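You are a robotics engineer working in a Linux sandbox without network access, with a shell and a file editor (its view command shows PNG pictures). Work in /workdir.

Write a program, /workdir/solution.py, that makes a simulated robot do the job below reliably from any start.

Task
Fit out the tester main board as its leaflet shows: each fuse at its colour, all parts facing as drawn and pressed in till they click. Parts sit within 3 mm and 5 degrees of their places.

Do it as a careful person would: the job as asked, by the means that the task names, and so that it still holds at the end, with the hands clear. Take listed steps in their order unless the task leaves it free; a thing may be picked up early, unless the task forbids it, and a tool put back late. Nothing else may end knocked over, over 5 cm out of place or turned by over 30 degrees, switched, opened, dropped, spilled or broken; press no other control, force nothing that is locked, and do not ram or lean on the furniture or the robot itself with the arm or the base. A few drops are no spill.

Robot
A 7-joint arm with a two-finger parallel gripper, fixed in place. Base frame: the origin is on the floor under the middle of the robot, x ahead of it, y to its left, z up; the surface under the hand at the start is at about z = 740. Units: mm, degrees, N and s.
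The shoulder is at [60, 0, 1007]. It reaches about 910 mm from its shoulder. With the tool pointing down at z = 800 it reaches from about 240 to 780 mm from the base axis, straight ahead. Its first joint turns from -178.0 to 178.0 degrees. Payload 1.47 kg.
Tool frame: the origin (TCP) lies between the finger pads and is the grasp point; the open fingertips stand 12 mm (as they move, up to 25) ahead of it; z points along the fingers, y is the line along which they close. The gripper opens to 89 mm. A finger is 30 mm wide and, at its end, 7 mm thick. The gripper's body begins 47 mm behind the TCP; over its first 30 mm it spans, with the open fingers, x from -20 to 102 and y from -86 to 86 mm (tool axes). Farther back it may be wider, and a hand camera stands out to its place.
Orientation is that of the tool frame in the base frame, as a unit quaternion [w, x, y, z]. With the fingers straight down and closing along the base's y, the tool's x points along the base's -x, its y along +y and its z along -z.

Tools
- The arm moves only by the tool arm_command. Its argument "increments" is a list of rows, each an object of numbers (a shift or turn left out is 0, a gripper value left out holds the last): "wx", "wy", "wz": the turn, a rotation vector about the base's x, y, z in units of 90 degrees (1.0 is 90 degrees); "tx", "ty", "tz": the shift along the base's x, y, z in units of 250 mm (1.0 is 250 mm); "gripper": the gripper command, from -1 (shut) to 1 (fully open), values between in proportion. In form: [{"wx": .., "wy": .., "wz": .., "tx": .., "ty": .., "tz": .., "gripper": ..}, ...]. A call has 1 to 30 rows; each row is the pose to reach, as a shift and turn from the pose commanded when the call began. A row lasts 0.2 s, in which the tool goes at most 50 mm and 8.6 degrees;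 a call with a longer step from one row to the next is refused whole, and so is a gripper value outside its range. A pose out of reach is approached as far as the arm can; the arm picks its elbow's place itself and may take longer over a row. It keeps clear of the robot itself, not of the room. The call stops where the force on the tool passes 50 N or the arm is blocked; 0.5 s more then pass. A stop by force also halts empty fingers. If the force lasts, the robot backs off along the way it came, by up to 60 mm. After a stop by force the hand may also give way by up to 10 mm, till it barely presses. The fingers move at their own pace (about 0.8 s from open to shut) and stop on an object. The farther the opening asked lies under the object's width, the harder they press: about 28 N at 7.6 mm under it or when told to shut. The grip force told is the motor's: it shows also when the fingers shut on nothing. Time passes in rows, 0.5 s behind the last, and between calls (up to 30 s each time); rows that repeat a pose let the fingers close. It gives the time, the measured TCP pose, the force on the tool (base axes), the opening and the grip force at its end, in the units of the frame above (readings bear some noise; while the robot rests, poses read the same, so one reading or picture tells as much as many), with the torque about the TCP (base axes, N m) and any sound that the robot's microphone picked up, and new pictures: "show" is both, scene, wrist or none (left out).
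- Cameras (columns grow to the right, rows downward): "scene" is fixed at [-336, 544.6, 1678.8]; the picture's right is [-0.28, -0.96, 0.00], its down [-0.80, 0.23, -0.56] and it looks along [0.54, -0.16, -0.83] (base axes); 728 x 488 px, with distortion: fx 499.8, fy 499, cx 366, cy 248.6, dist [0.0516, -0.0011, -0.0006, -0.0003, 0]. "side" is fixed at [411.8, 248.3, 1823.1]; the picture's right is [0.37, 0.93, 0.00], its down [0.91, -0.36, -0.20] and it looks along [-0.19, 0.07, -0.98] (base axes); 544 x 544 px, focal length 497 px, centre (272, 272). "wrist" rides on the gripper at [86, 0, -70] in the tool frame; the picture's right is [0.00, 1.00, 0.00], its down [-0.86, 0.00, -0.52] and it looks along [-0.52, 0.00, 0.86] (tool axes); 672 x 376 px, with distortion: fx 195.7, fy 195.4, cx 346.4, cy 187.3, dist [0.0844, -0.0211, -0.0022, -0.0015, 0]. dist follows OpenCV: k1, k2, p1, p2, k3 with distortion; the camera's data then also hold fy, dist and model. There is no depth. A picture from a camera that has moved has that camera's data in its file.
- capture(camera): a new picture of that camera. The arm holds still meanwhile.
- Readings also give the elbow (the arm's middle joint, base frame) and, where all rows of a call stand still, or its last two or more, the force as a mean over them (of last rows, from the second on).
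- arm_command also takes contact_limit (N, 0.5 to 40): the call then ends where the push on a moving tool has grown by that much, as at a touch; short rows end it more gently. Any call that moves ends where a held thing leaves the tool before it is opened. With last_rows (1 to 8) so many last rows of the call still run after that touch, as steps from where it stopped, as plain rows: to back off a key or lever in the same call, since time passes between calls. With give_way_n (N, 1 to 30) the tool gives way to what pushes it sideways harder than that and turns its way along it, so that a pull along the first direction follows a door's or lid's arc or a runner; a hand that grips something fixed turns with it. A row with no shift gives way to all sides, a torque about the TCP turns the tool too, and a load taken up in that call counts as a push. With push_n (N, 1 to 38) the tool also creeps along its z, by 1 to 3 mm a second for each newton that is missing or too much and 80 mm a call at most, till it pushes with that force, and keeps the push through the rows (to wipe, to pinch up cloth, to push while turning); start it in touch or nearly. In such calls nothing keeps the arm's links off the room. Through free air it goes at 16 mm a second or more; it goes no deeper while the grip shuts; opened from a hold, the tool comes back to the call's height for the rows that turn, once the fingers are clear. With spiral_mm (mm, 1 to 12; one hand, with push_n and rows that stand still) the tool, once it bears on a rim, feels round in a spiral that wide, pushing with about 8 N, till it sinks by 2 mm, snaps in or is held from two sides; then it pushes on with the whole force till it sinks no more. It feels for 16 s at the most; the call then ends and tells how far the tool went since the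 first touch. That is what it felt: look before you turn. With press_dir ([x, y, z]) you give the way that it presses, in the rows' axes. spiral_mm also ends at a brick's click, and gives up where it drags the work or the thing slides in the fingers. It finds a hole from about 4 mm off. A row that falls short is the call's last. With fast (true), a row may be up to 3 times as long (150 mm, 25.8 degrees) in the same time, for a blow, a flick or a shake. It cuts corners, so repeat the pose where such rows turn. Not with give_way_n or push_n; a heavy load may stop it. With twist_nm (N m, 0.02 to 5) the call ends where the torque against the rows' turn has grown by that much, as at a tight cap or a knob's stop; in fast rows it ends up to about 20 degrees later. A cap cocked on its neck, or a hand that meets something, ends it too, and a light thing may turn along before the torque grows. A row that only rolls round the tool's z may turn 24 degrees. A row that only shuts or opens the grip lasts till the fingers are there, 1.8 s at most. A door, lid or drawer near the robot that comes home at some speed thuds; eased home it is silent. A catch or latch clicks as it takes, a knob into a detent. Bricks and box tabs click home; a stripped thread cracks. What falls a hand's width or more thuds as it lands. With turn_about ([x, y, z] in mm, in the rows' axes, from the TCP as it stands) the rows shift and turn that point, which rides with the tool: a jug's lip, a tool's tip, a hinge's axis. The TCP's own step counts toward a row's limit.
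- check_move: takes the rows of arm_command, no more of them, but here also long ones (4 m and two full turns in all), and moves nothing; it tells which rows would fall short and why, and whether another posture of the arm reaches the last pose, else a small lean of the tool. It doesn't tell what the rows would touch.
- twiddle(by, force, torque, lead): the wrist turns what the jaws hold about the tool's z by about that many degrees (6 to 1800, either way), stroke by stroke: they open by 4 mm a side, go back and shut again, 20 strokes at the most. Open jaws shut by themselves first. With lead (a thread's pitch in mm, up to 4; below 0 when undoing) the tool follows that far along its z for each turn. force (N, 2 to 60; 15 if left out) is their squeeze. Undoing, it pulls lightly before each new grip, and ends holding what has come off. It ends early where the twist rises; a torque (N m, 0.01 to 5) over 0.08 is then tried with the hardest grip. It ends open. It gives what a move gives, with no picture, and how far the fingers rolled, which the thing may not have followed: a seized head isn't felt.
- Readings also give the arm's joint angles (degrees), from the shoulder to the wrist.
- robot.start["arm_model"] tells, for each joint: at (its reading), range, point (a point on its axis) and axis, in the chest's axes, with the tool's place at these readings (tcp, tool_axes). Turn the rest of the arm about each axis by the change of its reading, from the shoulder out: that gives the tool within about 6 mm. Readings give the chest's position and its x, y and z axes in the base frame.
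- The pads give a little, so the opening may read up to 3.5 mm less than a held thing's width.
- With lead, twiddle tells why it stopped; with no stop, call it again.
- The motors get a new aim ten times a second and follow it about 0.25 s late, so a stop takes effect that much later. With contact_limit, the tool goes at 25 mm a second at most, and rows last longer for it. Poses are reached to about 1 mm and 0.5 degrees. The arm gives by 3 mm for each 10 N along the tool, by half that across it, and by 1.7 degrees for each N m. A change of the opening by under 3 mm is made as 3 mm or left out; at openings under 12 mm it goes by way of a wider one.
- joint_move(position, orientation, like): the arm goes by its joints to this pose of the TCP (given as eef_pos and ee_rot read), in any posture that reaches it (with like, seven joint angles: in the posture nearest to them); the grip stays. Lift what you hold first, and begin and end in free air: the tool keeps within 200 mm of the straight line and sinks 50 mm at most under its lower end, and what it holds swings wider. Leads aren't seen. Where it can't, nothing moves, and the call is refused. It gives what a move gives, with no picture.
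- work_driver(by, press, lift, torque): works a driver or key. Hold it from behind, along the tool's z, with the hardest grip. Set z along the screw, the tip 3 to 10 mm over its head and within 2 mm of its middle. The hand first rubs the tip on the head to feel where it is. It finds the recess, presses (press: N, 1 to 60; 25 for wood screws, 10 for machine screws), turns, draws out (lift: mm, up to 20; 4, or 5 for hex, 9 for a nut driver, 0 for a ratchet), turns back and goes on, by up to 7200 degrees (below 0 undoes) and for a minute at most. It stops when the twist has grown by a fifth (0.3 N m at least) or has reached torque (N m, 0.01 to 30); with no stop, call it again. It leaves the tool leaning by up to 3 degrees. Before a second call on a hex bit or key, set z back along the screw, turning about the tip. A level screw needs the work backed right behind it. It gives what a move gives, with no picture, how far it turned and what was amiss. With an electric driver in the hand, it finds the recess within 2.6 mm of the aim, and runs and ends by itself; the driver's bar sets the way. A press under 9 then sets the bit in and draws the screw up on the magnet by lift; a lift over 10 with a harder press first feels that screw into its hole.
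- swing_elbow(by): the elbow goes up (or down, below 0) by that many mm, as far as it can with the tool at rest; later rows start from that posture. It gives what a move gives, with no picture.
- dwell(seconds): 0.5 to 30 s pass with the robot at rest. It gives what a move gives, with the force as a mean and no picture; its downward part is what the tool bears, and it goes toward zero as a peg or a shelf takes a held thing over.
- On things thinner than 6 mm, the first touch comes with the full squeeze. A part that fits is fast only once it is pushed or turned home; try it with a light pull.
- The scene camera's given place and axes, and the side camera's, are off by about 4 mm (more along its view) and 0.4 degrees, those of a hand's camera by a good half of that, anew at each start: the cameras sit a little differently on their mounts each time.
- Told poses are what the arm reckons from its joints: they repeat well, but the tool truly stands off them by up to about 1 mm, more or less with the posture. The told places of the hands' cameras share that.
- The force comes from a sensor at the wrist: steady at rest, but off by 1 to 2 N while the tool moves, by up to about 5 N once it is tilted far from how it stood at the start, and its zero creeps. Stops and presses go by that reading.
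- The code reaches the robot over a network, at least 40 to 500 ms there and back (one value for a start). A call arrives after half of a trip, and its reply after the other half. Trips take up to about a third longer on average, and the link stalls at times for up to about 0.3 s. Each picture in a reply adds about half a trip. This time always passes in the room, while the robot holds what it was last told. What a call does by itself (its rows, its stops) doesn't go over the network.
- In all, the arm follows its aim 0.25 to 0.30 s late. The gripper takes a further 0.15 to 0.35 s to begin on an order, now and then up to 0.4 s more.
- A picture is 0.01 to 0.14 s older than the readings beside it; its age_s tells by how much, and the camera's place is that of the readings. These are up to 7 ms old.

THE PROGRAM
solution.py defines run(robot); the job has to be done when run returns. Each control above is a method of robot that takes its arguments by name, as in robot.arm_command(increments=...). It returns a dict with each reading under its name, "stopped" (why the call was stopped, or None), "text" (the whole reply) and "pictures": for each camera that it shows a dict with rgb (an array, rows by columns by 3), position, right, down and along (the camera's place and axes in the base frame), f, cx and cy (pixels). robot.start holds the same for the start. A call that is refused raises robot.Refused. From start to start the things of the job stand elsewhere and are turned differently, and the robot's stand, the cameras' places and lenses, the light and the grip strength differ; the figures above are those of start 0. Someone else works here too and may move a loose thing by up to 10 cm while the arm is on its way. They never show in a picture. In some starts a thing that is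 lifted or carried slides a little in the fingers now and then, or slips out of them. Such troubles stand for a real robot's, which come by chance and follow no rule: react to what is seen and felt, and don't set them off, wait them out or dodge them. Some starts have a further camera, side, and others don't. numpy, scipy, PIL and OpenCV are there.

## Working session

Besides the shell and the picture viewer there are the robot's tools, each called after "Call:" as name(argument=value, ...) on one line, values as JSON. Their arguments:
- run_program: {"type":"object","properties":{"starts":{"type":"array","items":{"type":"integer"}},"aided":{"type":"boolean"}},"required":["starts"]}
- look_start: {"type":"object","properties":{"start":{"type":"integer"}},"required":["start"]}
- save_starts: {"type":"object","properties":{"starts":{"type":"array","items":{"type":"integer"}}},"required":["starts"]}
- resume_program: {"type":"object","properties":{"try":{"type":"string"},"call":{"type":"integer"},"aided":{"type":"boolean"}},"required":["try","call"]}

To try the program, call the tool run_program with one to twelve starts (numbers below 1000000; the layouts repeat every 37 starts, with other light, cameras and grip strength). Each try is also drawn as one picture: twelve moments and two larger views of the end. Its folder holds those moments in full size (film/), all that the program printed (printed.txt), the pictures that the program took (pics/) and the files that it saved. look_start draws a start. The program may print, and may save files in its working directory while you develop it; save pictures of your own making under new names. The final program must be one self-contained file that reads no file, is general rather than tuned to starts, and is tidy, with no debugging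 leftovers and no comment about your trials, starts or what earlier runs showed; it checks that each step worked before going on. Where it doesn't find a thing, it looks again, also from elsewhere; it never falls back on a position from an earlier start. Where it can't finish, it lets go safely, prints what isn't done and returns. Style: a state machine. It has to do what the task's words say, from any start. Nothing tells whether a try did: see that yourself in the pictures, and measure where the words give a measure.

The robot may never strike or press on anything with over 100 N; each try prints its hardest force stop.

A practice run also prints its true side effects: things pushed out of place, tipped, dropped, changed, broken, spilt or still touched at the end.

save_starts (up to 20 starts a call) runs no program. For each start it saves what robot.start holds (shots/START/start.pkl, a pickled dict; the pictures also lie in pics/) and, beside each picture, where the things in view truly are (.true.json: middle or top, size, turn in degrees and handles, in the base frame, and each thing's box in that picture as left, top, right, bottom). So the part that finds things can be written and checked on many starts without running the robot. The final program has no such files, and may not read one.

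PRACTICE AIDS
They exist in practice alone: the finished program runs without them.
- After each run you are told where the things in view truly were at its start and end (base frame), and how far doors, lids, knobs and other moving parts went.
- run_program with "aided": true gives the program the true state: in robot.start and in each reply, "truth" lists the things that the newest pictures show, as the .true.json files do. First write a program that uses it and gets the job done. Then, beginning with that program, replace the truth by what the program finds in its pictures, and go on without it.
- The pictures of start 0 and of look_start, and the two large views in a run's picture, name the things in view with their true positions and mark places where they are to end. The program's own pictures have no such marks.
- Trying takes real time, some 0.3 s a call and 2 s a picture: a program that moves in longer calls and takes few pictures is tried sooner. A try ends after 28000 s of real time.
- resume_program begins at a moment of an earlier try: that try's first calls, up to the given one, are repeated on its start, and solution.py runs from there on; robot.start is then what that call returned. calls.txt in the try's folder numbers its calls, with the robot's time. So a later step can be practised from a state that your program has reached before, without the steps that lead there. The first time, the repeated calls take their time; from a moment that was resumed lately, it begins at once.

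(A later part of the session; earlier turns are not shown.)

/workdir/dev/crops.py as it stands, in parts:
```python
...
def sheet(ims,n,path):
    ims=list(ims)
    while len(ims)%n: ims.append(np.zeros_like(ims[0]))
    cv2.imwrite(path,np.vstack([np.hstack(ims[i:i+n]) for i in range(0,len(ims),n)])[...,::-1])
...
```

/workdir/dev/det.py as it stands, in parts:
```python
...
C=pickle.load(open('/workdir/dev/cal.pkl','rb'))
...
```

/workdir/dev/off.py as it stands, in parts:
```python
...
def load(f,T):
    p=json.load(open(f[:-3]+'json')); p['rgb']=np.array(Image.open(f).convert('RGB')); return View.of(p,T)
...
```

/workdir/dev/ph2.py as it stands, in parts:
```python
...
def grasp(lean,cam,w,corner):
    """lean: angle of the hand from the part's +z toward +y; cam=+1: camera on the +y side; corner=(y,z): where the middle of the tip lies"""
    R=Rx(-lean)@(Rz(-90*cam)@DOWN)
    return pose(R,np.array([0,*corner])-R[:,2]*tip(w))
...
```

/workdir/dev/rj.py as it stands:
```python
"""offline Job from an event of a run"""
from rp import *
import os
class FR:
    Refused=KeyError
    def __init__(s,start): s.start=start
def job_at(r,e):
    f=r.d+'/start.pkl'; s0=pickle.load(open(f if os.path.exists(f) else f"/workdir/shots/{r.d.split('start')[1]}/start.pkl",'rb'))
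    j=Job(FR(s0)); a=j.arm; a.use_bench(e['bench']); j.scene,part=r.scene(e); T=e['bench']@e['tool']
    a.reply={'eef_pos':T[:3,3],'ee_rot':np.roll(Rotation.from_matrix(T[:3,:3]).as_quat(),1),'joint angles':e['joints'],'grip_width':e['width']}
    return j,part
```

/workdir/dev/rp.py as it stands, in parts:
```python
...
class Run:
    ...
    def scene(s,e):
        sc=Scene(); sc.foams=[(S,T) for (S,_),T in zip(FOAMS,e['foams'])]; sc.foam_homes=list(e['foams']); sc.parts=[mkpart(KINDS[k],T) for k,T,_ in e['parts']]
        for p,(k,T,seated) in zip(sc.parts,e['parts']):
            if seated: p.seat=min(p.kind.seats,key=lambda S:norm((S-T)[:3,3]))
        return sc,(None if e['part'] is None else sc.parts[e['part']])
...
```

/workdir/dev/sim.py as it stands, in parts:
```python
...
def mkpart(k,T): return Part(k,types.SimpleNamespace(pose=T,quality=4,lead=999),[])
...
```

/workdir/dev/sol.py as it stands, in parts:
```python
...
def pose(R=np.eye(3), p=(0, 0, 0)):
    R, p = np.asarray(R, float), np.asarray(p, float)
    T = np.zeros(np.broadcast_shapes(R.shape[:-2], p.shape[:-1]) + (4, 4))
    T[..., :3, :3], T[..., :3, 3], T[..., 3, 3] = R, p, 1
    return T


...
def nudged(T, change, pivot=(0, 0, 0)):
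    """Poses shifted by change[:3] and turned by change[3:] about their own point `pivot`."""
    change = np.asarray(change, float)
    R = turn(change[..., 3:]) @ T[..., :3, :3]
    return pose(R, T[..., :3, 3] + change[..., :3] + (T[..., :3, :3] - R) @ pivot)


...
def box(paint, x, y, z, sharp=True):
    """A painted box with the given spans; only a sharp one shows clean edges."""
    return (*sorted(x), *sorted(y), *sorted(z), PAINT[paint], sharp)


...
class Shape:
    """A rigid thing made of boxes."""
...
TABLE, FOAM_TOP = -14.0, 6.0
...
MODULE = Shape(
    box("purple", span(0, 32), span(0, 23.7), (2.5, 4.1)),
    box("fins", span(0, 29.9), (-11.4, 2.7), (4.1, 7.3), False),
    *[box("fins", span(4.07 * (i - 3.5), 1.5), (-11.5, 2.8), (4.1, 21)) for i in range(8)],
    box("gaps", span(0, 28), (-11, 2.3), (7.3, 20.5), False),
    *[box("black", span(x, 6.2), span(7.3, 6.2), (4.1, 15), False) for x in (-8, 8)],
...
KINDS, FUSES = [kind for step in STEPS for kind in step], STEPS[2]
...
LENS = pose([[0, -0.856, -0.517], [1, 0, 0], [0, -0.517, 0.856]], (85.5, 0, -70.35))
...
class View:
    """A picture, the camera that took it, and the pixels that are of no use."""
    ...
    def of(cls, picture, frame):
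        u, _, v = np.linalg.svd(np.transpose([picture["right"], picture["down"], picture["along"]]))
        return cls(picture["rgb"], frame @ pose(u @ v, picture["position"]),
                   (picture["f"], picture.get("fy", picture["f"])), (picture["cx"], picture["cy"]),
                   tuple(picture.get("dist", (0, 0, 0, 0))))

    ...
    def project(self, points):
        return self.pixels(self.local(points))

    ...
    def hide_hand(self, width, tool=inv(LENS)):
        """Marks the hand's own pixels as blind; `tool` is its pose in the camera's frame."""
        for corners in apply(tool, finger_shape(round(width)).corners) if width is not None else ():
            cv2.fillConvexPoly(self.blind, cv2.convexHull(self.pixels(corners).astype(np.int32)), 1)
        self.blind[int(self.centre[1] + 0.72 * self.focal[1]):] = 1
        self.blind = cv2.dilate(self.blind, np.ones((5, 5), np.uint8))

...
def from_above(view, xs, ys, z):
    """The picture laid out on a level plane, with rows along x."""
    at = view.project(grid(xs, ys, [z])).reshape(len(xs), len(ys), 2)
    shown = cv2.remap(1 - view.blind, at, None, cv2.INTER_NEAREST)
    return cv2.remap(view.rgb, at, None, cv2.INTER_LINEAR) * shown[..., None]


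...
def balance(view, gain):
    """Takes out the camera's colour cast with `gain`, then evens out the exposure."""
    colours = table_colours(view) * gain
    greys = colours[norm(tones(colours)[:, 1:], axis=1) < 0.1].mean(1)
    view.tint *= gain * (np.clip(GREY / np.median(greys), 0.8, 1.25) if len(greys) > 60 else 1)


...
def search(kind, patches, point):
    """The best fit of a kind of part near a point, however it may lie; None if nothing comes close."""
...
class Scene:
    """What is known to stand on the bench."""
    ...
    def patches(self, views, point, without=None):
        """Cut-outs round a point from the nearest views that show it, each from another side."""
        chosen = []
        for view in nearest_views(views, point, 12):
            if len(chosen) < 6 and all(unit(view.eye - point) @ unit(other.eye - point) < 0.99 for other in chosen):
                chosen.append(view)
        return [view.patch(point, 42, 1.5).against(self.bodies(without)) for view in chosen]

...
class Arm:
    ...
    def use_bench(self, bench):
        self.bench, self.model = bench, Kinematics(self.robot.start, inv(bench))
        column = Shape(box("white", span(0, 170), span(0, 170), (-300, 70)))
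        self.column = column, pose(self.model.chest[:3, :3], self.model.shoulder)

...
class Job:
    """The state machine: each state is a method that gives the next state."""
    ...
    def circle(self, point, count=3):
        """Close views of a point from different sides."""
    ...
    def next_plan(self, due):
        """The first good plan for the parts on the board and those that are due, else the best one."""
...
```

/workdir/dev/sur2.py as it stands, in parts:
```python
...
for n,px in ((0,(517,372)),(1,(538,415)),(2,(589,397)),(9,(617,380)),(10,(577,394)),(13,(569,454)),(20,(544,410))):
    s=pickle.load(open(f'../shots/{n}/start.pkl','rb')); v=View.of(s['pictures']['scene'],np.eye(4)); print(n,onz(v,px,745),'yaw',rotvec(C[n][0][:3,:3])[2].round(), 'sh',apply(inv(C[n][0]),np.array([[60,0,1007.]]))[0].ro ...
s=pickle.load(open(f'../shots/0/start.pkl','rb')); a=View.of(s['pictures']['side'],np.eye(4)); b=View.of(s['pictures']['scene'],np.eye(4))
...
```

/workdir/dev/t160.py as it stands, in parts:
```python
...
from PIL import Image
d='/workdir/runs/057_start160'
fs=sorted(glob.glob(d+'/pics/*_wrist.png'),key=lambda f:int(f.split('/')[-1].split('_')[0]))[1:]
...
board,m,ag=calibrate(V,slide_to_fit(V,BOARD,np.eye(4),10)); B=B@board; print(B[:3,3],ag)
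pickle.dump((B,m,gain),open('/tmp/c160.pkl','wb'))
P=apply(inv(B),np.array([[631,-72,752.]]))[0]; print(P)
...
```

View /tmp/a.png

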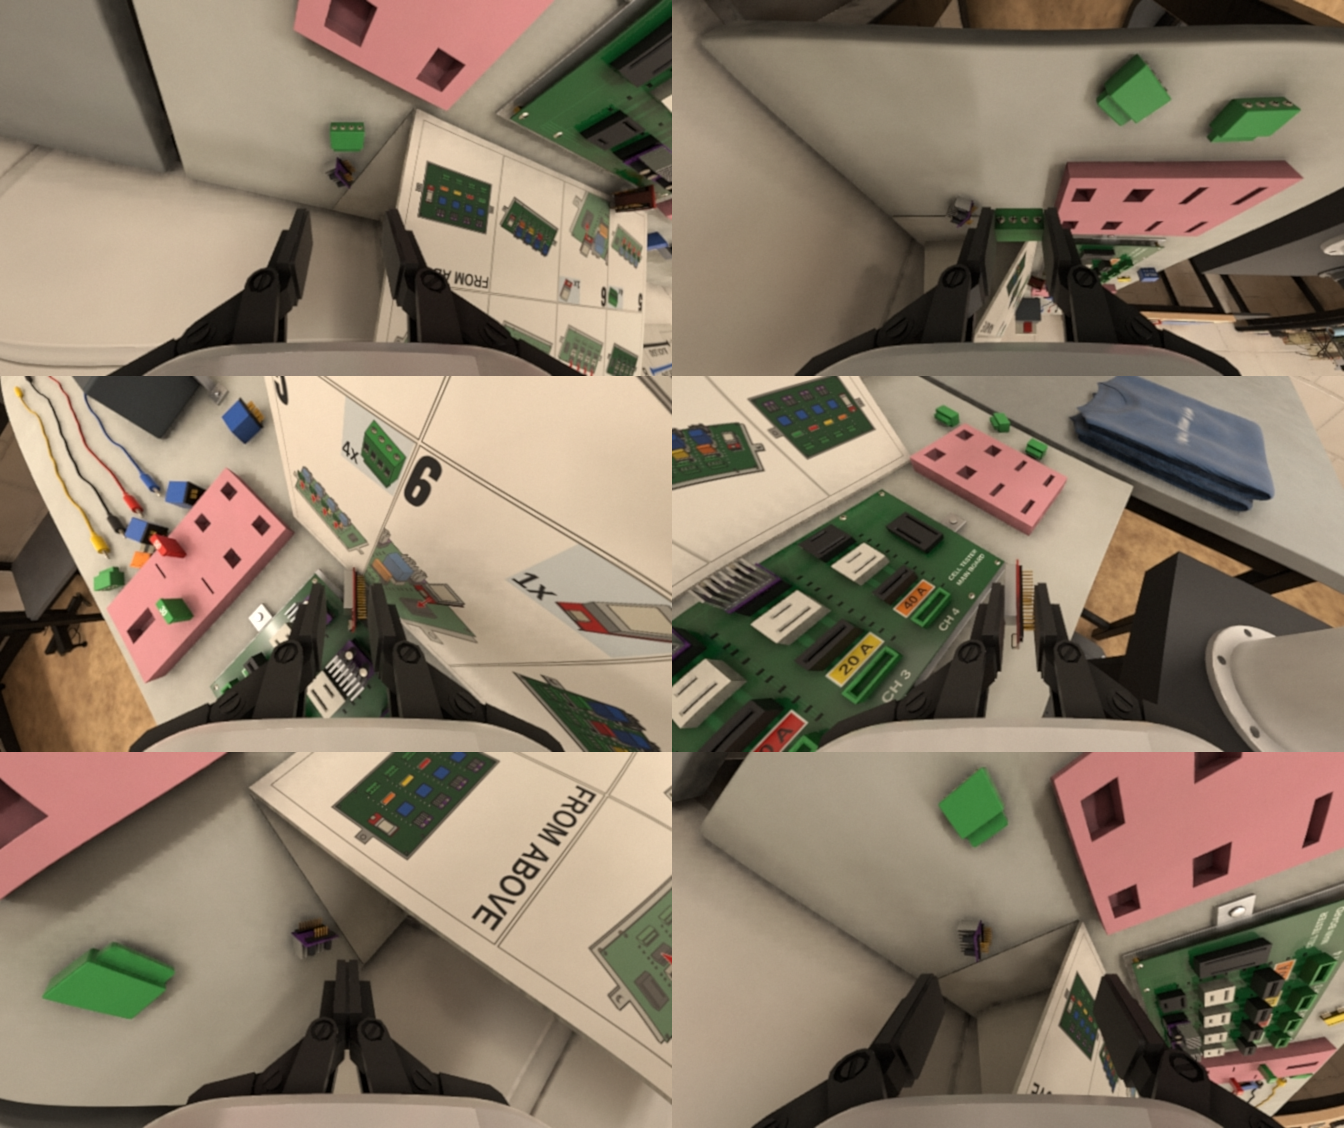

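```bash
cd /workdir/dev && cat ../src/24*.py; grep -n "def relief" -A14 ../src/40*.py; grep -n "def postures" -A32 ../src/40*.py; grep -n "def body_points" -B2 -A16 ../src/*.py | head -50; cat > t161.py <<'E'
from rj import *
B,m,gain=pickle.load(open('/tmp/c160.pkl','rb'))
d='/workdir/runs/057_start160'
def view(n):
    f=f'{d}/pics/{n}_wrist.png'
    p=json.load(open(f[:-3]+'json')); p['rgb']=np.array(Image.open(f).convert('RGB'))
    v=View.of(p,inv(B)); v.camera=v.camera@m; v.hide_hand(88.8,inv(LENS@m)); balance(v,gain); return v
V=[view(n) for n in (314,320,324,330,344,349,421,426,519,523)]
sc=Scene(); sc.foam_homes=[T for _,T in sc.foams]
P=np.array([242,196,-2.]); k=KINDS[0]
fit=search(k,sc.patches(V,P),P); print(k.name,fit.pose.round(2),fit.quality,fit.lead)
pickle.dump(fit.pose,open('/tmp/p160.pkl','wb'))
# wall: orthophoto at table height
O=[from_above(v,np.arange(150,450,.6),np.arange(350,50,-.6),TABLE).swapaxes(0,1) for v in V[:8]]
sheet([cv2.resize(o.clip(0,255).astype(np.uint8),(400,400)) for o in O],4,'/tmp/a.png')
E
python3 t161.py; ls ../shots
```

```text
# ---------------------------------------------------------------- free space

class Relief:
    """Height maps of bodies, one for each of MARGINS by which the bodies are widened."""
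    MARGINS, CORNER, SIZE = (1, 3, 6, 14), np.array([-560, -480]), np.array([1240, 800])
    TIGHT, SNUG, ROOMY, WIDE = range(4)

    def __init__(self, bodies):
        self.height = np.full((len(self.MARGINS), *self.SIZE), TABLE, np.float32)
        for shape, T in bodies:
            window, height = self.tile(shape, T.tobytes())
            np.maximum(self.height[window], height, out=self.height[window])

    @classmethod
    @lru_cache(64)
    def tile(cls, shape, packed_pose):
        T = np.frombuffer(packed_pose).reshape(4, 4)
        corners = apply(T, shape.corners)[..., :2] - cls.CORNER
        first, last = (np.clip(ends, 0, cls.SIZE).astype(int) for ends in (corners.min(1) - 2, corners.max(1) + 2))
        start, stop = np.maximum(first.min(0) - 15, 0), np.minimum(last.max(0) + 15, cls.SIZE)
        height = np.full(stop - start, TABLE, np.float32)
        for low, high, a, b in zip(shape.low, shape.high, first, last):
            above = grid(np.arange(a[0], b[0]), np.arange(a[1], b[1]), [1000]) + [*cls.CORNER, 0]
            top = 1000 - cut(low - [0.3, 0.3, 0], high + [0.3, 0.3, 0], apply(inv(T), above), -T[2, :3])[0]
            window = height[a[0] - start[0]:b[0] - start[0], a[1] - start[1]:b[1] - start[1]]
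            np.maximum(window, top.reshape(b - a), out=window)
        discs = [cv2.getStructuringElement(cv2.MORPH_ELLIPSE, (2 * r + 1,) * 2) for r in cls.MARGINS]
        return np.s_[:, start[0]:stop[0], start[1]:stop[1]], np.array([cv2.dilate(height, disc) for disc in discs])

    def gaps(self, poses, points, level):
        """How far above the map each point is when it rides on each pose."""
        points = np.c_[points, np.ones(len(points))].T.astype(np.float32)
        x, y, z = np.moveaxis(poses[..., :3, :], -2, 0).astype(np.float32) @ points
        i, j = (np.clip(v + np.float32(0.5 - corner), 0, size - 1).astype(np.int32)
                for v, corner, size in zip((x, y), self.CORNER, self.SIZE))
        return z - self.height[level].take(i * self.SIZE[1] + j)

    def gap(self, poses, points, level):
        """The least of the gaps for each pose."""
        batches = np.array_split(poses, len(poses) // 400) if len(poses) > 800 else [poses]
        least = [self.gaps(batch, points, level).min(-1) for batch in batches]
        return np.concatenate(least) if len(least) > 1 else least[0]


@lru_cache(None)
def ground():
    return Relief([(BOARD, np.eye(4))])
123:    def relief(self, bodies):
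124-        """All that the arm has to keep clear of, given the bodies on the bench."""
125-        return Relief(bodies + [(SURROUNDINGS, np.eye(4)), self.column])
126-
127-    @property
128-    def tool(self):
129-        rotation = Rotation.from_quat(np.roll(self.reply["ee_rot"], -1))
130-        return inv(self.bench) @ pose(rotation.as_matrix(), self.reply["eef_pos"] + self.bias)
131-
132-    @property
133-    def joints(self):
134-        return np.array(self.reply["joint angles"])
135-
136-    @property
137-    def width(self):
61:    def postures(self, goals):
62-        """Several postures for each goal, and their strain; infinite where one fails or can't lift the tool clear."""
63-        seeds = np.array([[swing, 0, -swing, 90, twist, 60, roll] for roll in (-110, 0, 110)
64-                          for swing, twist in ((0, 0), (-25, 50), (25, -50))], float)
65-        wrist = (goals[:, :3, 3] - 200 * goals[:, :3, 2] - self.shoulder) @ self.chest[:3, :3]
66-        q = np.tile(seeds, (len(goals), 1, 1))
67-        q[..., 0] += np.degrees(np.arctan2(wrist[:, 1], wrist[:, 0]))[:, None]
68-        goals = np.repeat(goals, len(seeds), 0)
69-        q, ok = self.solve(goals, q.reshape(-1, 7))
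70-        ok &= self.solve(lifted(backed(goals), np.maximum(78 - goals[:, 2, 3], -15)), q, 8, False)[1]
71-        strain = np.where(ok, self.strain(q)[0], np.inf)
72-        return q.reshape(-1, len(seeds), 7), strain.reshape(-1, len(seeds))
73-
74-
75-@lru_cache(None)
76-def finger_points(width, opening):
77-    """Points on the space that the fingers' ends sweep as they shut from an opening to a width."""
78-    tip, inner, outer = finger_tip(width), width / 2 + 0.8, opening / 2
79-    pieces = (((-15.5, 15.5), (inner, outer + 7), (tip - 30, tip)),
80-              ((-10, 10), (outer + 7, outer + 15), (tip - 30, tip - 9)))
81-    shape = Shape(*[box("black", x, side * np.array(y), z) for x, y, z in pieces for side in (-1, 1)])
82-    return np.concatenate([shape.wire(5)[0], shape.corners.reshape(-1, 3)])
83-
84-
85-@lru_cache(None)
86-def body_points(opening):
87-    """Points on the rest of the hand."""
88-    links = finger_shape(opening)
89-    points = np.concatenate([PALM.skin(22)[0], PALM.wire(22)[0], PALM.corners.reshape(-1, 3),
90-                             links.corners.reshape(-1, 3), links.wire(20)[0]])
91-    points = points[points[:, 2] < -12]
92-    return points[np.unique(np.round(points / 9), axis=0, return_index=True)[1]]
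93-
--
258:    def postures(self, goals, relief):
259-        """Several postures for each goal, and their strain (infinite where one fails or collides)."""
260-        q, strain = self.model.postures(goals)
261-        clear = self.model.clear(self.model.forward(q.reshape(-1, 7))[1], relief).reshape(strain.shape)
262-        clear &= (abs(q[:, :, None] - self.refused).max(3) > 15).all(2)
263-        return q, np.where(clear, strain, np.inf)
264-
265-    def routes(self, goal, posture):
266-        """Lists of postures to pass through on the way to a goal, the most direct first."""
267-        yield posture[None]
268-        for rise, shares in itertools.product((0, 25, 55, 90, 140, 200), ([0.5], [0, 1], [0.33, 0.67], [0, 0.5, 1])):
269-            shares = np.array(shares)[:, None]
270-            q = self.joints + shares * (posture - self.joints)
271-            places = self.tool[:3, 3] + shares * (goal - self.tool)[:3, 3] + rise * Z
272-            q, reached = self.model.solve(pose(self.model.forward(q)[0][:, :3, :3], places), q, 10, False)
273-            if reached.all():
274-                yield np.concatenate([q, posture[None]])
275-
276-    def safe(self, route, relief, over_table):
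277-        """Whether a route stays in free air and, if asked, keeps the tool over the table."""
278-        stops = np.concatenate([self.joints[None], route])
279-        q = np.concatenate([np.linspace(a, b, int(abs(b - a).max() / 2.5) + 3)[1:] for a, b in zip(stops, stops[1:])])
280-        tools, joints, _ = self.model.forward(q)
281-        places, ends = tools[:, :2, 3], tools[[0, -1], :2, 3]
282-        low, high = np.minimum(ends.min(0) - 12, (-370, -140)), np.maximum(ends.max(0) + 12, (360, 170))
283-        if over_table and ((places < low) | (places > high)).any():
284-            return False
285-        lowest = apply(tools, self.outline)[..., 2].min()
286-        return (lowest > self.HOVER - 14 and relief.gap(tools, self.outline, Relief.WIDE).min() > 4
287-                and self.model.clear(joints[len(joints) // 8:], relief).all())
288-
289-    def travel(self, goal, posture, relief):
290-        """Goes through free air to a pose, in the posture nearest to a given one; tells whether there was a way.
../src/40_arm.py-84-
../src/40_arm.py-85-@lru_cache(None)
../src/40_arm.py:86:def body_points(opening):
../src/40_arm.py-87-    """Points on the rest of the hand."""
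../src/40_arm.py-88-    links = finger_shape(opening)
../src/40_arm.py-89-    points = np.concatenate([PALM.skin(22)[0], PALM.wire(22)[0], PALM.corners.reshape(-1, 3),
../src/40_arm.py-90-                             links.corners.reshape(-1, 3), links.wire(20)[0]])
../src/40_arm.py-91-    points = points[points[:, 2] < -12]
../src/40_arm.py-92-    return points[np.unique(np.round(points / 9), axis=0, return_index=True)[1]]
../src/40_arm.py-93-
../src/40_arm.py-94-
../src/40_arm.py-95-def way_out(tools):
../src/40_arm.py-96-    """The steepest way up that open fingers can take without brushing what stands between them."""
../src/40_arm.py-97-    return unit(Z - tools[..., 2, 1, None] * tools[..., :3, 1])
../src/40_arm.py-98-
../src/40_arm.py-99-
../src/40_arm.py-100-def backed(tools, distance=25):
../src/40_arm.py-101-    return pose(p=distance * way_out(tools)) @ tools
../src/40_arm.py-102-
load module [[ -0.89   0.01   0.45 238.84]
 [  0.45   0.02   0.89 189.44]
 [  0.     1.    -0.02  -2.06]
 [  0.     0.     0.     1.  ]] 2.0368260423747566 514.5370536558466
0
1
10
11
12
13
14
15
16
17
18
19
2
20
21
22
23
24
25
26
3
33
35
36
4
5
6
7
8
9
```

View /tmp/a.png

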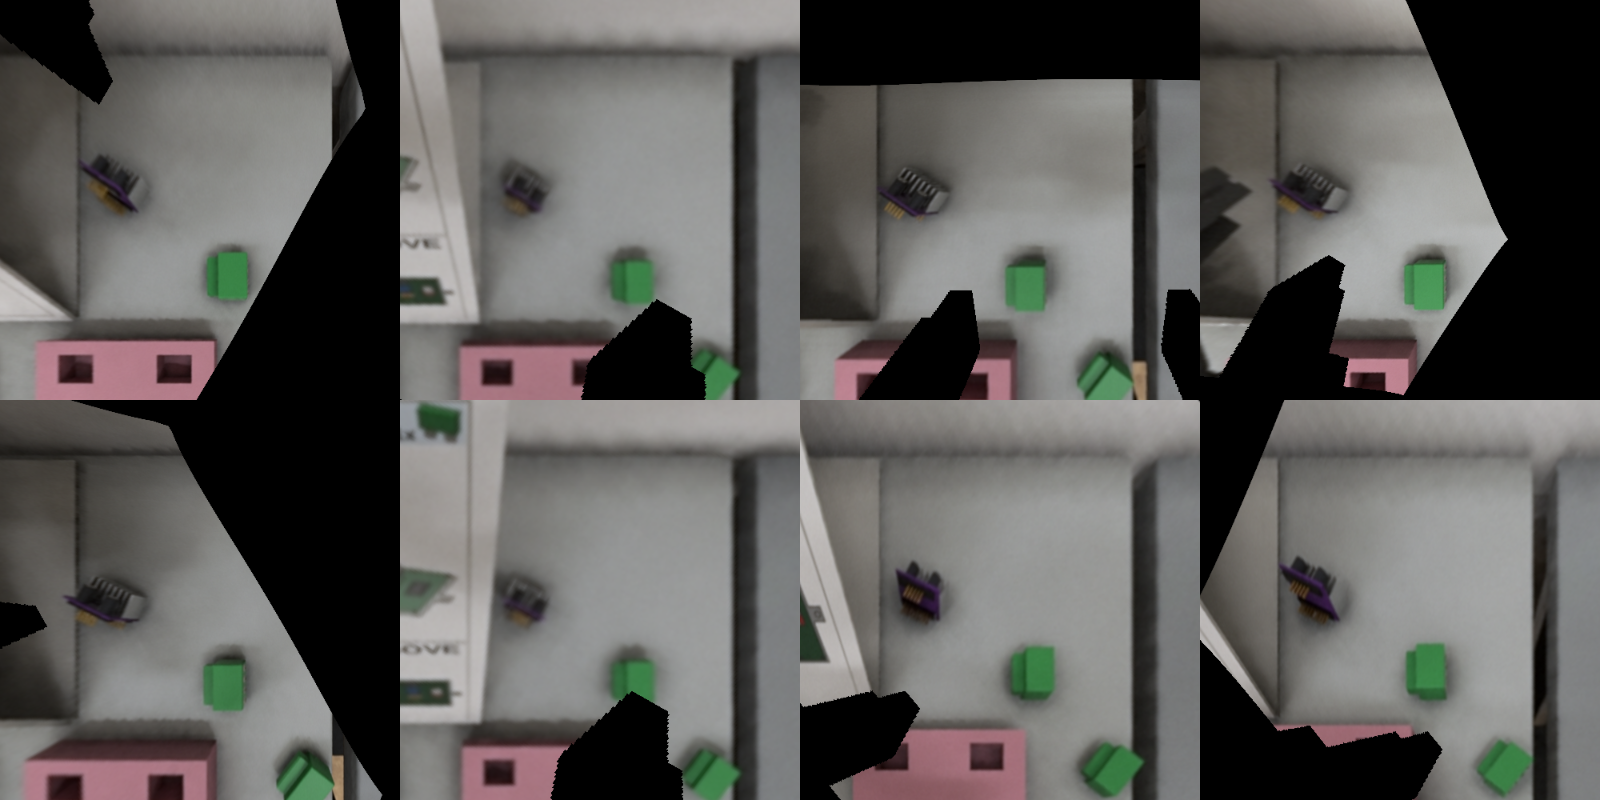

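```bash
cd /workdir/dev && cat > t162.py <<'E'
from rj import *
import sol
B,m,gain=pickle.load(open('/tmp/c160.pkl','rb')); T=pickle.load(open('/tmp/p160.pkl','rb'))
s0=pickle.load(open('/workdir/shots/12/start.pkl','rb'))
for wall in (260,280,295):
    sol.SURROUNDINGS=Shape(box("anything", (-560, 680), (wall, 320), (TABLE, 900)),
                     box("anything", (412, 680), (-480, wall), (TABLE, -4)),
                     box("anything", (440, 680), (-480, 5), (TABLE, 35)),
                     box("anything", (-560, -460), (50, wall), (TABLE, 90)),
                     box("anything", (-460, -415), (140, 175), (TABLE, -5)))
    j=Job(FR(s0)); j.arm.use_bench(B); j.scene.foam_homes=[T_ for _,T_ in j.scene.foams]
    p=mkpart(KINDS[0],T); j.scene.parts=[p]
    t=time.time(); pl=j.next_plan([p])
    print(wall,pl and (pl.manner,round(pl.score,1),pl.goal[:3,3].round(),(p.pose@pl.grasp['pose']).round(2)[:3],pl.grasp['hold'],pl.grasp['width']),time.time()-t)
E
python3 t162.py; cat > t163.py <<'E'
from rp import *
import os
ims=[]
for n in sorted(int(x) for x in os.listdir('../shots')):
    s=pickle.load(open(f'../shots/{n}/start.pkl','rb')); im=s['pictures']['scene']['rgb'].copy()
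    if n in C: B=C[n][0]
    else: continue
    v=View.of(s['pictures']['scene'],inv(B))
    P=v.project(np.linspace((-600,305,TABLE),(400,305,TABLE),30)); [cv2.circle(im,tuple(p.astype(int)),2,(255,0,0),-1) for p in P]
    cv2.putText(im,str(n),(10,40),0,1.3,(255,255,0),3); ims.append(cv2.resize(im,(560,375),interpolation=cv2.INTER_AREA))
sheet(ims[:12],3,'/tmp/a.png'); print(len(ims))
E
python3 t163.py; grep -n "260\|170)" ../src/*.py | grep -v paint
```

```text
260 ('drag', np.float64(-8.7), array([284., 189.,  -2.]), array([[  0.66,  -0.5 ,  -0.56, 245.21],
       [ -0.38,  -0.87,   0.32, 193.83],
       [ -0.64,   0.  ,  -0.77,  38.59]]), np.float64(0.0), np.float64(0.0)) 0.929541826248169
280 ('drag', np.float64(-8.4), array([284., 189.,  -2.]), array([[  0.77,   0.  ,  -0.64, 245.71],
       [  0.  ,  -1.  ,  -0.  , 195.7 ],
       [ -0.64,   0.  ,  -0.77,  38.59]]), np.float64(0.0), np.float64(0.0)) 0.5742287635803223
295 ('pick', np.float64(-8.0), array([ 346., -123.,   -2.]), array([[  0.88,   0.4 ,  -0.26, 253.  ],
       [  0.38,  -0.92,  -0.11, 200.45],
       [ -0.28,  -0.  ,  -0.96,  15.32]]), np.float64(9.789010077739158), np.float64(nan)) 0.692634105682373
12
../src/22_models.py:36:BENCH = Shape(box("table", (-900, 400), (-185, 260), (TABLE - 20, TABLE)))
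../src/22_models.py:46:SURROUNDINGS = Shape(box("anything", (-560, 680), (260, 320), (TABLE, 900)),
../src/22_models.py:47:                     box("anything", (412, 680), (-480, 260), (TABLE, -4)),
../src/22_models.py:49:                     box("anything", (-560, -460), (50, 260), (TABLE, 90)),
../src/40_arm.py:120:        column = Shape(box("white", span(0, 170), span(0, 170), (-300, 70)))
../src/40_arm.py:282:        low, high = np.minimum(ends.min(0) - 12, (-370, -140)), np.maximum(ends.max(0) + 12, (360, 170))
../src/60_job.py:8:CORNER_VIEWS = [((x, y, 190), 0, 50) for x, y in ((-350, 40), (-260, 70), (260, 70), (350, 40))]
../src/60_job.py:10:               ((60, 0, 165), -90, 0), ((0, 40, 170), 0, 0)]
```

View /tmp/a.png

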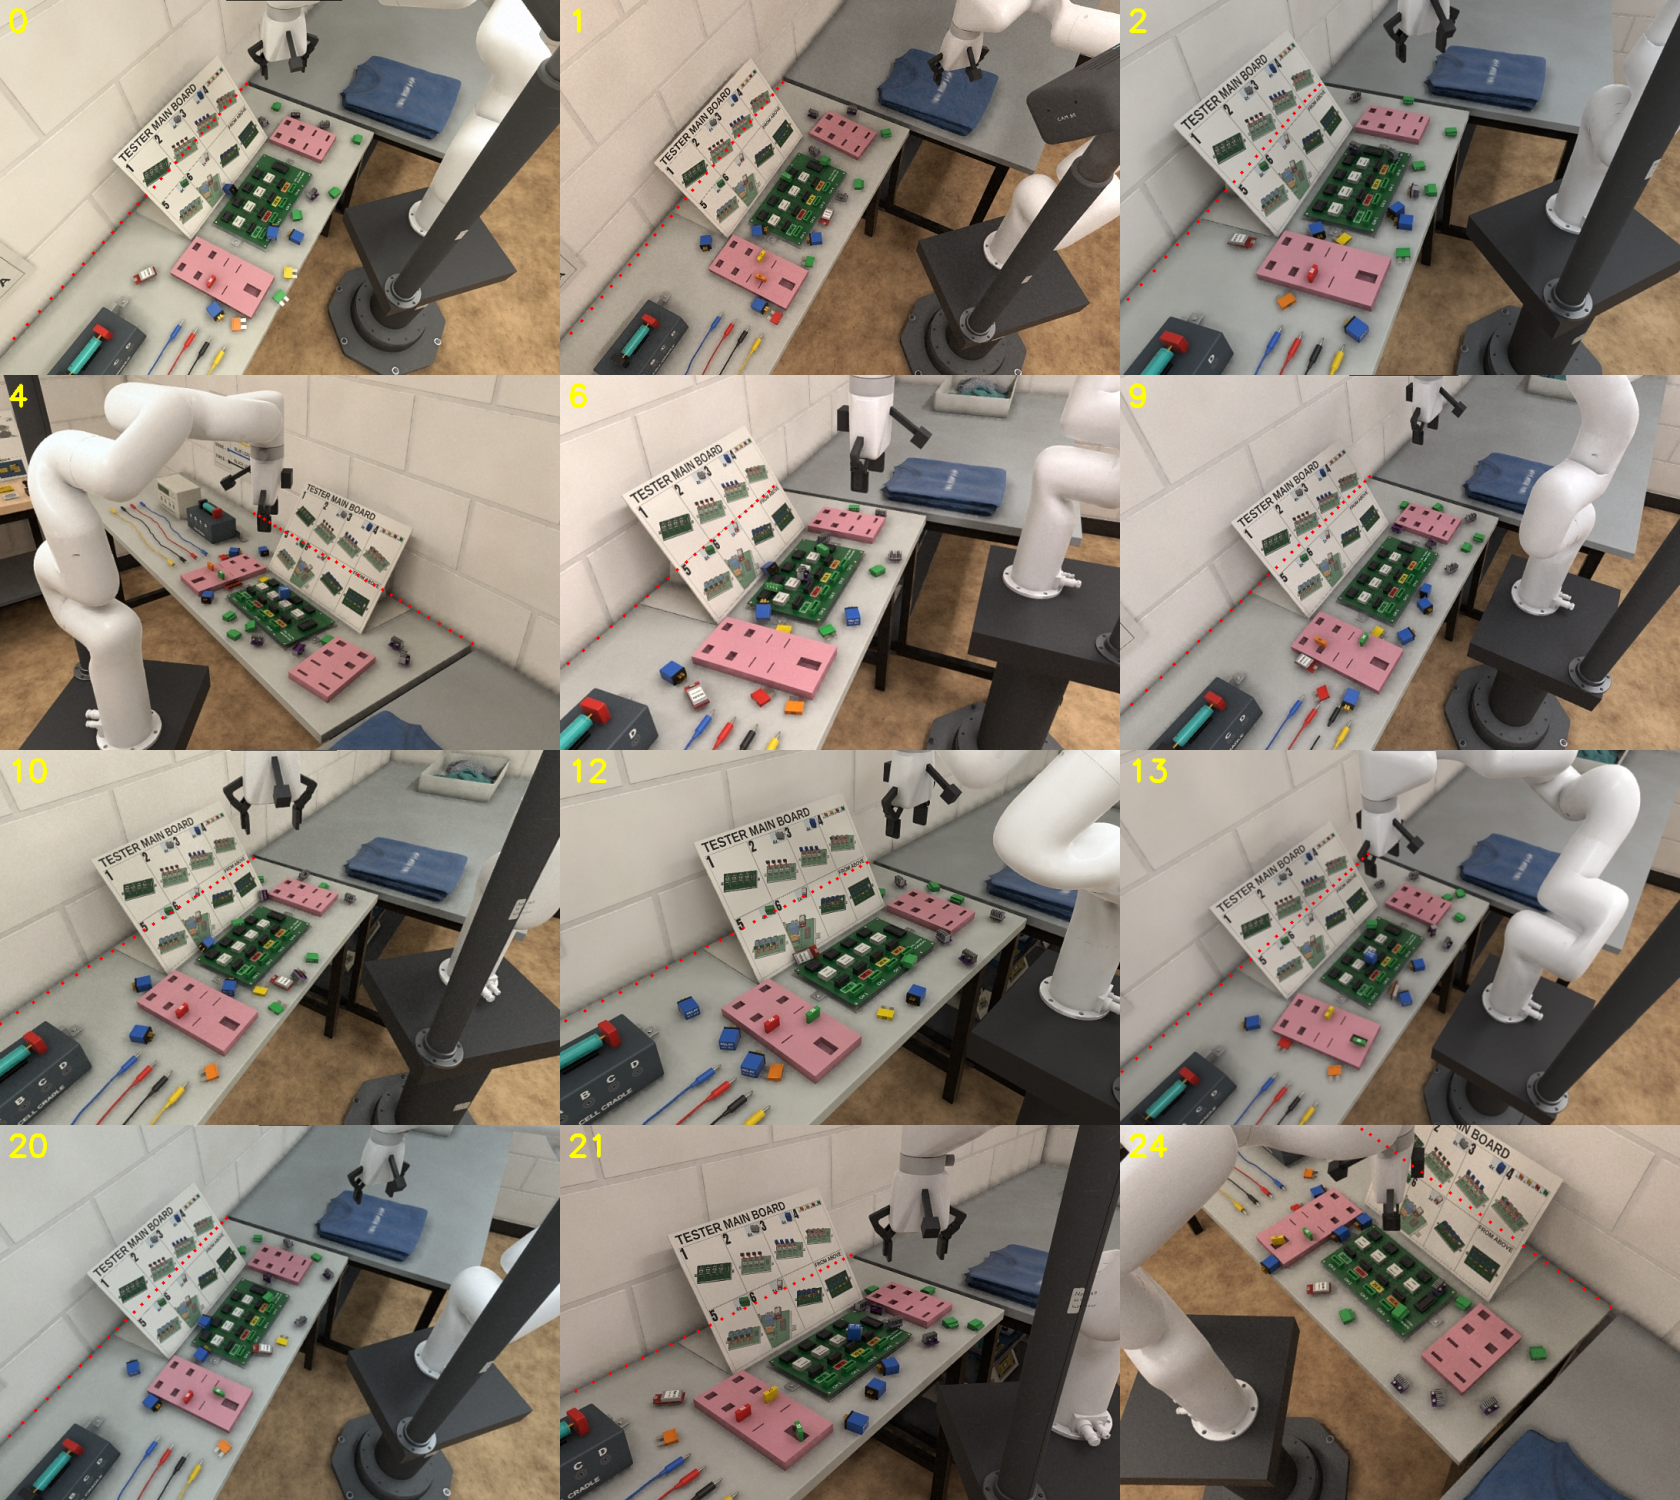

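```bash
cd /workdir/dev && grep -n "def clear" -A12 ../src/40*.py; grep -v "arm_command$\|joint_move$\|capture$" ../runs/057_start159/calls.txt | head -30; cat > t164.py <<'E'
from rj import *
import sol
B,m,gain=pickle.load(open('/tmp/c160.pkl','rb')); T0=pickle.load(open('/tmp/p160.pkl','rb'))
s0=pickle.load(open('/workdir/shots/12/start.pkl','rb'))
wall=int(sys.argv[1])
sol.SURROUNDINGS=Shape(box("anything", (-560, 680), (wall, 320), (TABLE, 900)),
                     box("anything", (412, 680), (-480, wall), (TABLE, -4)),
                     box("anything", (440, 680), (-480, 5), (TABLE, 35)),
                     box("anything", (-560, -460), (50, wall), (TABLE, 90)),
                     box("anything", (-460, -415), (140, 175), (TABLE, -5)))
for dx,dy,yaw,moves in [(0,0,0,0),(0,0,0,2),(-2,1,4,2),(2,1,-4,2),(0,0,45,0),(0,0,90,0),(0,0,135,0),(0,0,180,0),(0,0,225,0),(0,0,270,0),(10,30,0,0),(60,40,90,0),(100,40,30,0)]:
    T=nudged(T0,(dx,dy,0,0,0,yaw),MODULE.middle)
    j=Job(FR(s0)); j.arm.use_bench(B); j.scene.foam_homes=[T_ for _,T_ in j.scene.foams]
    p=mkpart(KINDS[0],T); p.moves=moves; j.scene.parts=[p]
    t=time.time(); pl=j.next_plan([p])
    print(wall,(dx,dy,yaw,moves),pl and (pl.manner,round(float(pl.score),1),pl.goal[:3,3].round(),(p.pose@pl.grasp['pose']).round(2)[:3,2],round(float(pl.grasp['hold'])),round(float(pl.grasp['width']),1)),round(time.time()-t,1))
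E
(python3 t164.py 260 > /tmp/o1 &  python3 t164.py 290 > /tmp/o2; wait); cat /tmp/o1 /tmp/o2
```

```text
36:    def clear(self, joints, relief):
37-        """Whether the links, given by the points on the joints' axes, are clear of the stand's mast and the bench."""
38-        share = np.linspace(0, 1, 8)[:, None]
39-        links = np.concatenate([(1 - share) * joints[:, [a]] + share * joints[:, [b]] for a, b in ((1, 3), (3, 5), (5, 6))], 1)
40-        ball = 55 * unit(grid((-1, 0, 1), (-1, 0, 1), (-1, -0.01)))
41-        return ((norm((links - self.mast)[..., :2], axis=2) > 85).all(1)
42-                & (relief.gap(pose(p=links[:, [13, 14, 15, 23]]), ball, Relief.WIDE) > 5).all(1))
43-
44-    def solve(self, goal, q, steps=30, relax=True):
45-        """Postures that reach the goals, starting from q, and whether each does."""
46-        for left in range(steps, -1, -1):
47-            tool, points, axes = self.forward(q)
48-            spin = rotvec(goal[..., :3, :3] @ tool[:, :3, :3].swapaxes(1, 2))
134 214.0 s dwell
135 222.8 s dwell
136 231.6 s dwell
137 240.3 s dwell
139 250.5 s dwell
140 259.3 s dwell
141 268.1 s dwell
142 276.9 s dwell
143 285.6 s dwell
144 294.6 s dwell
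145 303.3 s dwell
146 312.0 s dwell
147 320.8 s dwell
148 329.6 s dwell
149 338.3 s dwell
150 347.1 s dwell
151 355.8 s dwell
152 364.6 s dwell
153 373.4 s dwell
154 382.1 s dwell
156 392.3 s dwell
157 401.1 s dwell
158 409.8 s dwell
159 411.2 s dwell
160 420.1 s dwell
260 (0, 0, 0, 0) ('drag', -8.7, array([284., 189.,  -2.]), array([-0.56,  0.32, -0.77]), 0, 0.0) 3.5
260 (0, 0, 0, 2) ('drag', -16.7, array([284., 189.,  -2.]), array([-0.56,  0.32, -0.77]), 0, 0.0) 2.1
260 (-2, 1, 4, 2) ('drag', -17.3, array([297., 190.,  -2.]), array([-0.56,  0.32, -0.77]), 0, 0.0) 1.8
260 (2, 1, -4, 2) ('drag', -16.7, array([285., 191.,  -2.]), array([-0.56,  0.32, -0.77]), 0, 0.0) 2.5
260 (0, 0, 45, 0) ('drag', -9.3, array([289., 204.,  -2.]), array([-0.56,  0.32, -0.77]), 0, 0.0) 2.2
260 (0, 0, 90, 0) ('pick', -5.1, array([356., 143.,  -2.]), array([-0.32,  0.16, -0.93]), 8, 32.0) 1.0
260 (0, 0, 135, 0) ('drag', -8.8, array([264., 168.,  -2.]), array([-0.56,  0.32, -0.77]), 0, 0.0) 3.7
260 (0, 0, 180, 0) ('drag', -9.1, array([290., 202.,  -2.]), array([-0.56,  0.32, -0.77]), 0, 0.0) 2.6
260 (0, 0, 225, 0) ('pick', -8.1, array([344., 143.,  -2.]), array([-0.24,  0.15, -0.96]), 11, nan) 2.3
260 (0, 0, 270, 0) ('pick', -1.3, array([ 340., -120.,   -7.]), array([-0.72,  0.36, -0.59]), 7, 30.0) 3.3
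260 (10, 30, 0, 0) ('drag', -13.2, array([294., 204.,  -2.]), array([-0.32,  0.56, -0.77]), 0, 0.0) 2.3
260 (60, 40, 90, 0) ('pick', -11.5, array([361.,  98.,  -2.]), array([-0.14,  0.33, -0.93]), 8, nan) 1.9
260 (100, 40, 30, 0) ('pick', -4.8, array([346., 143.,  -2.]), array([-0.02,  0.36, -0.93]), 8, 32.0) 1.5
290 (0, 0, 0, 0) ('drag', -8.4, array([284., 189.,  -2.]), array([-0.64, -0.  , -0.77]), 0, 0.0) 3.7
290 (0, 0, 0, 2) ('drag', -16.4, array([284., 189.,  -2.]), array([-0.64, -0.  , -0.77]), 0, 0.0) 2.2
290 (-2, 1, 4, 2) ('drag', -16.9, array([282., 190.,  -2.]), array([-0.64, -0.  , -0.77]), 0, 0.0) 2.0
290 (2, 1, -4, 2) ('pick', -15.9, array([ 346., -123.,   -2.]), array([-0.26, -0.09, -0.96]), 10, nan) 3.6
290 (0, 0, 45, 0) ('drag', -9.0, array([289., 204.,  -2.]), array([-0.64, -0.  , -0.77]), 0, 0.0) 1.5
290 (0, 0, 90, 0) ('pick', -5.1, array([356., 143.,  -2.]), array([-0.32,  0.16, -0.93]), 8, 32.0) 1.4
290 (0, 0, 135, 0) ('pick', -5.3, array([356., 143.,  -2.]), array([-0.23, -0.08, -0.97]), 7, 32.0) 1.4
290 (0, 0, 180, 0) ('drag', -8.8, array([290., 202.,  -2.]), array([-0.64, -0.  , -0.77]), 0, 0.0) 2.5
290 (0, 0, 225, 0) ('pick', -8.1, array([344., 143.,  -2.]), array([-0.24,  0.15, -0.96]), 11, nan) 1.9
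290 (0, 0, 270, 0) ('pick', -1.2, array([280., 140.,  -7.]), array([-0.78,  0.39, -0.48]), 8, 30.0) 3.1
290 (10, 30, 0, 0) ('drag', -8.7, array([294., 219.,  -2.]), array([-0.56,  0.32, -0.77]), 0, 0.0) 4.3
290 (60, 40, 90, 0) ('pick', -6.9, array([300., 147.,  -2.]), array([-0.25,  0.26, -0.93]), 10, nan) 3.5
290 (100, 40, 30, 0) ('pick', -4.4, array([346., 143.,  -2.]), array([-0.01,  0.11, -0.99]), 11, 32.0) 0.3
```

```bash
cd /workdir/dev && python3 - <<'E'
import glob
d='/workdir/runs/057_start160'
fs=sorted(int(f.split('/')[-1].split('_')[0]) for f in glob.glob(d+'/pics/*_wrist.png'))[1:]
L=[l.split() for l in open(d+'/calls.txt')]
caps=[l for l in L if l[-1]=='capture']; print(len(caps),len(fs))
m={c[0]:f for c,f in zip(caps,fs)}
print(' '.join((f"\n[{m[l[0]]}]" if l[0] in m else '')+f"{l[0]}:{l[1]}:{l[3][0]}" for l in L[215:330]))
E
sed -n 289,420p ../src/40*.py
```

```text
169 169
216:323.9:a 217:325.5:a 218:326.8:a 219:329.6:a 220:330.9:j 221:334.4:j 222:338.1:j 223:339.2:j 224:340.1:a 
[260]225:340.3:c 226:343.8:a 227:345.6:a 228:347.7:a 229:349.4:a 230:351.1:a 231:353.4:j 232:354.8:a 
[269]233:355.0:c 234:357.5:a 235:359.4:a 236:360.7:a 237:362.2:a 238:363.9:a 239:366.6:a 240:369.3:a 241:371.6:j 242:373.8:j 243:375.1:a 
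[281]244:375.3:c 245:377.2:a 246:378.9:a 247:380.4:a 248:382.1:a 249:383.9:a 250:387.0:j 251:390.4:j 252:391.7:a 
[291]253:391.9:c 254:394.4:a 255:396.3:a 256:398.2:a 257:399.7:a 258:401.4:a 259:403.4:a 260:404.6:j 261:407.6:j 262:408.7:j 263:410.0:a 
[303]264:410.2:c 265:412.4:a 266:413.9:a 267:415.2:a 268:418.4:a 269:419.9:a 270:422.0:a 271:423.9:a 272:425.0:a 273:427.0:j 274:428.1:a 
[314]275:428.3:c 276:429.6:a 277:430.6:j 278:432.7:j 279:433.7:j 
[320]280:433.9:c 281:436.0:j 282:437.9:j 283:439.2:a 
[324]284:439.4:c 285:442.1:a 286:444.1:a 287:445.0:a 288:447.4:j 289:448.7:a 
[330]290:448.9:c 291:451.2:a 292:452.6:a 293:454.0:a 294:456.2:a 295:457.7:a 296:459.0:a 297:460.7:a 298:461.8:a 299:463.1:j 300:464.4:j 301:465.7:j 302:467.0:a 
[344]303:467.2:c 304:468.7:a 305:469.9:j 306:472.6:j 307:473.6:j 
[349]308:473.9:c 309:475.9:a 310:477.6:j 311:479.4:j 312:480.5:a 
[355]313:480.7:c 314:482.0:a 315:484.7:j 316:485.9:a 
[359]317:486.1:c 318:487.4:a 319:488.9:j 320:490.0:a 
[363]321:490.2:c 322:491.5:a 323:493.1:j 324:494.2:a 
[367]325:494.4:c 326:495.7:a 327:497.4:j 328:498.5:a 
[371]329:498.7:c 330:500.0:a
    def travel(self, goal, posture, relief):
        """Goes through free air to a pose, in the posture nearest to a given one; tells whether there was a way.

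        Moves by the joints may sag, so they begin and end high up.
        """
        if not self.rise(relief):
            raise Trouble("stopped while lifting")
        (nearest,), (reached,) = self.model.solve(goal, posture[None], 12, False)
        top, nearest = self.aloft(goal, nearest, relief)
        routes = (route for over_table in (True, False)[len(self.load) == 0:] for route in self.routes(top, nearest)
                  if self.safe(route, relief, over_table))
        for route in itertools.islice(routes, 3 * int(reached)):
            if all(map(self.swing_to, [*self.model.forward(route)[0][:-1], top], route)):
                if not self.at(goal, 4) and self.line(goal, 20):
                    raise Trouble("stopped on the way down")
                return True
        self.refused = np.vstack([self.refused[-15:], posture])
        return False

    def swing_to(self, goal, posture):
        """Moves by the joints, unless the robot refuses."""
        goal = self.bench @ goal
        try:
            reply = self.robot.joint_move(
                position=(goal[:3, 3] - self.bias).tolist(), like=posture.tolist(),
                orientation=np.roll(Rotation.from_matrix(goal[:3, :3]).as_quat(), 1).tolist())
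        except self.robot.Refused:
            return False
        if self.note(reply):
            raise Trouble("stopped on the way")
        return True

    def aim(self, tools, relief, costs=0):
        """Goes to the handiest of some poses, or as low over it as is safe; tells whether it could."""
        tools = np.array([self.over(T, relief) for T in tools])
        q, strain = self.postures(tools, relief)
        cost = np.where(strain < 4, strain, np.inf) + (abs(q - self.joints).max(2) / 110) ** 2 + np.reshape(costs, (-1, 1))
        for _ in range(3):
            best = np.unravel_index(cost.argmin(), cost.shape)
            if cost[best] < np.inf and self.travel(tools[best[0]], q[best], relief):
                return True
            cost[abs(q - q[best]).max(2) < 25] = np.inf
        return False
```

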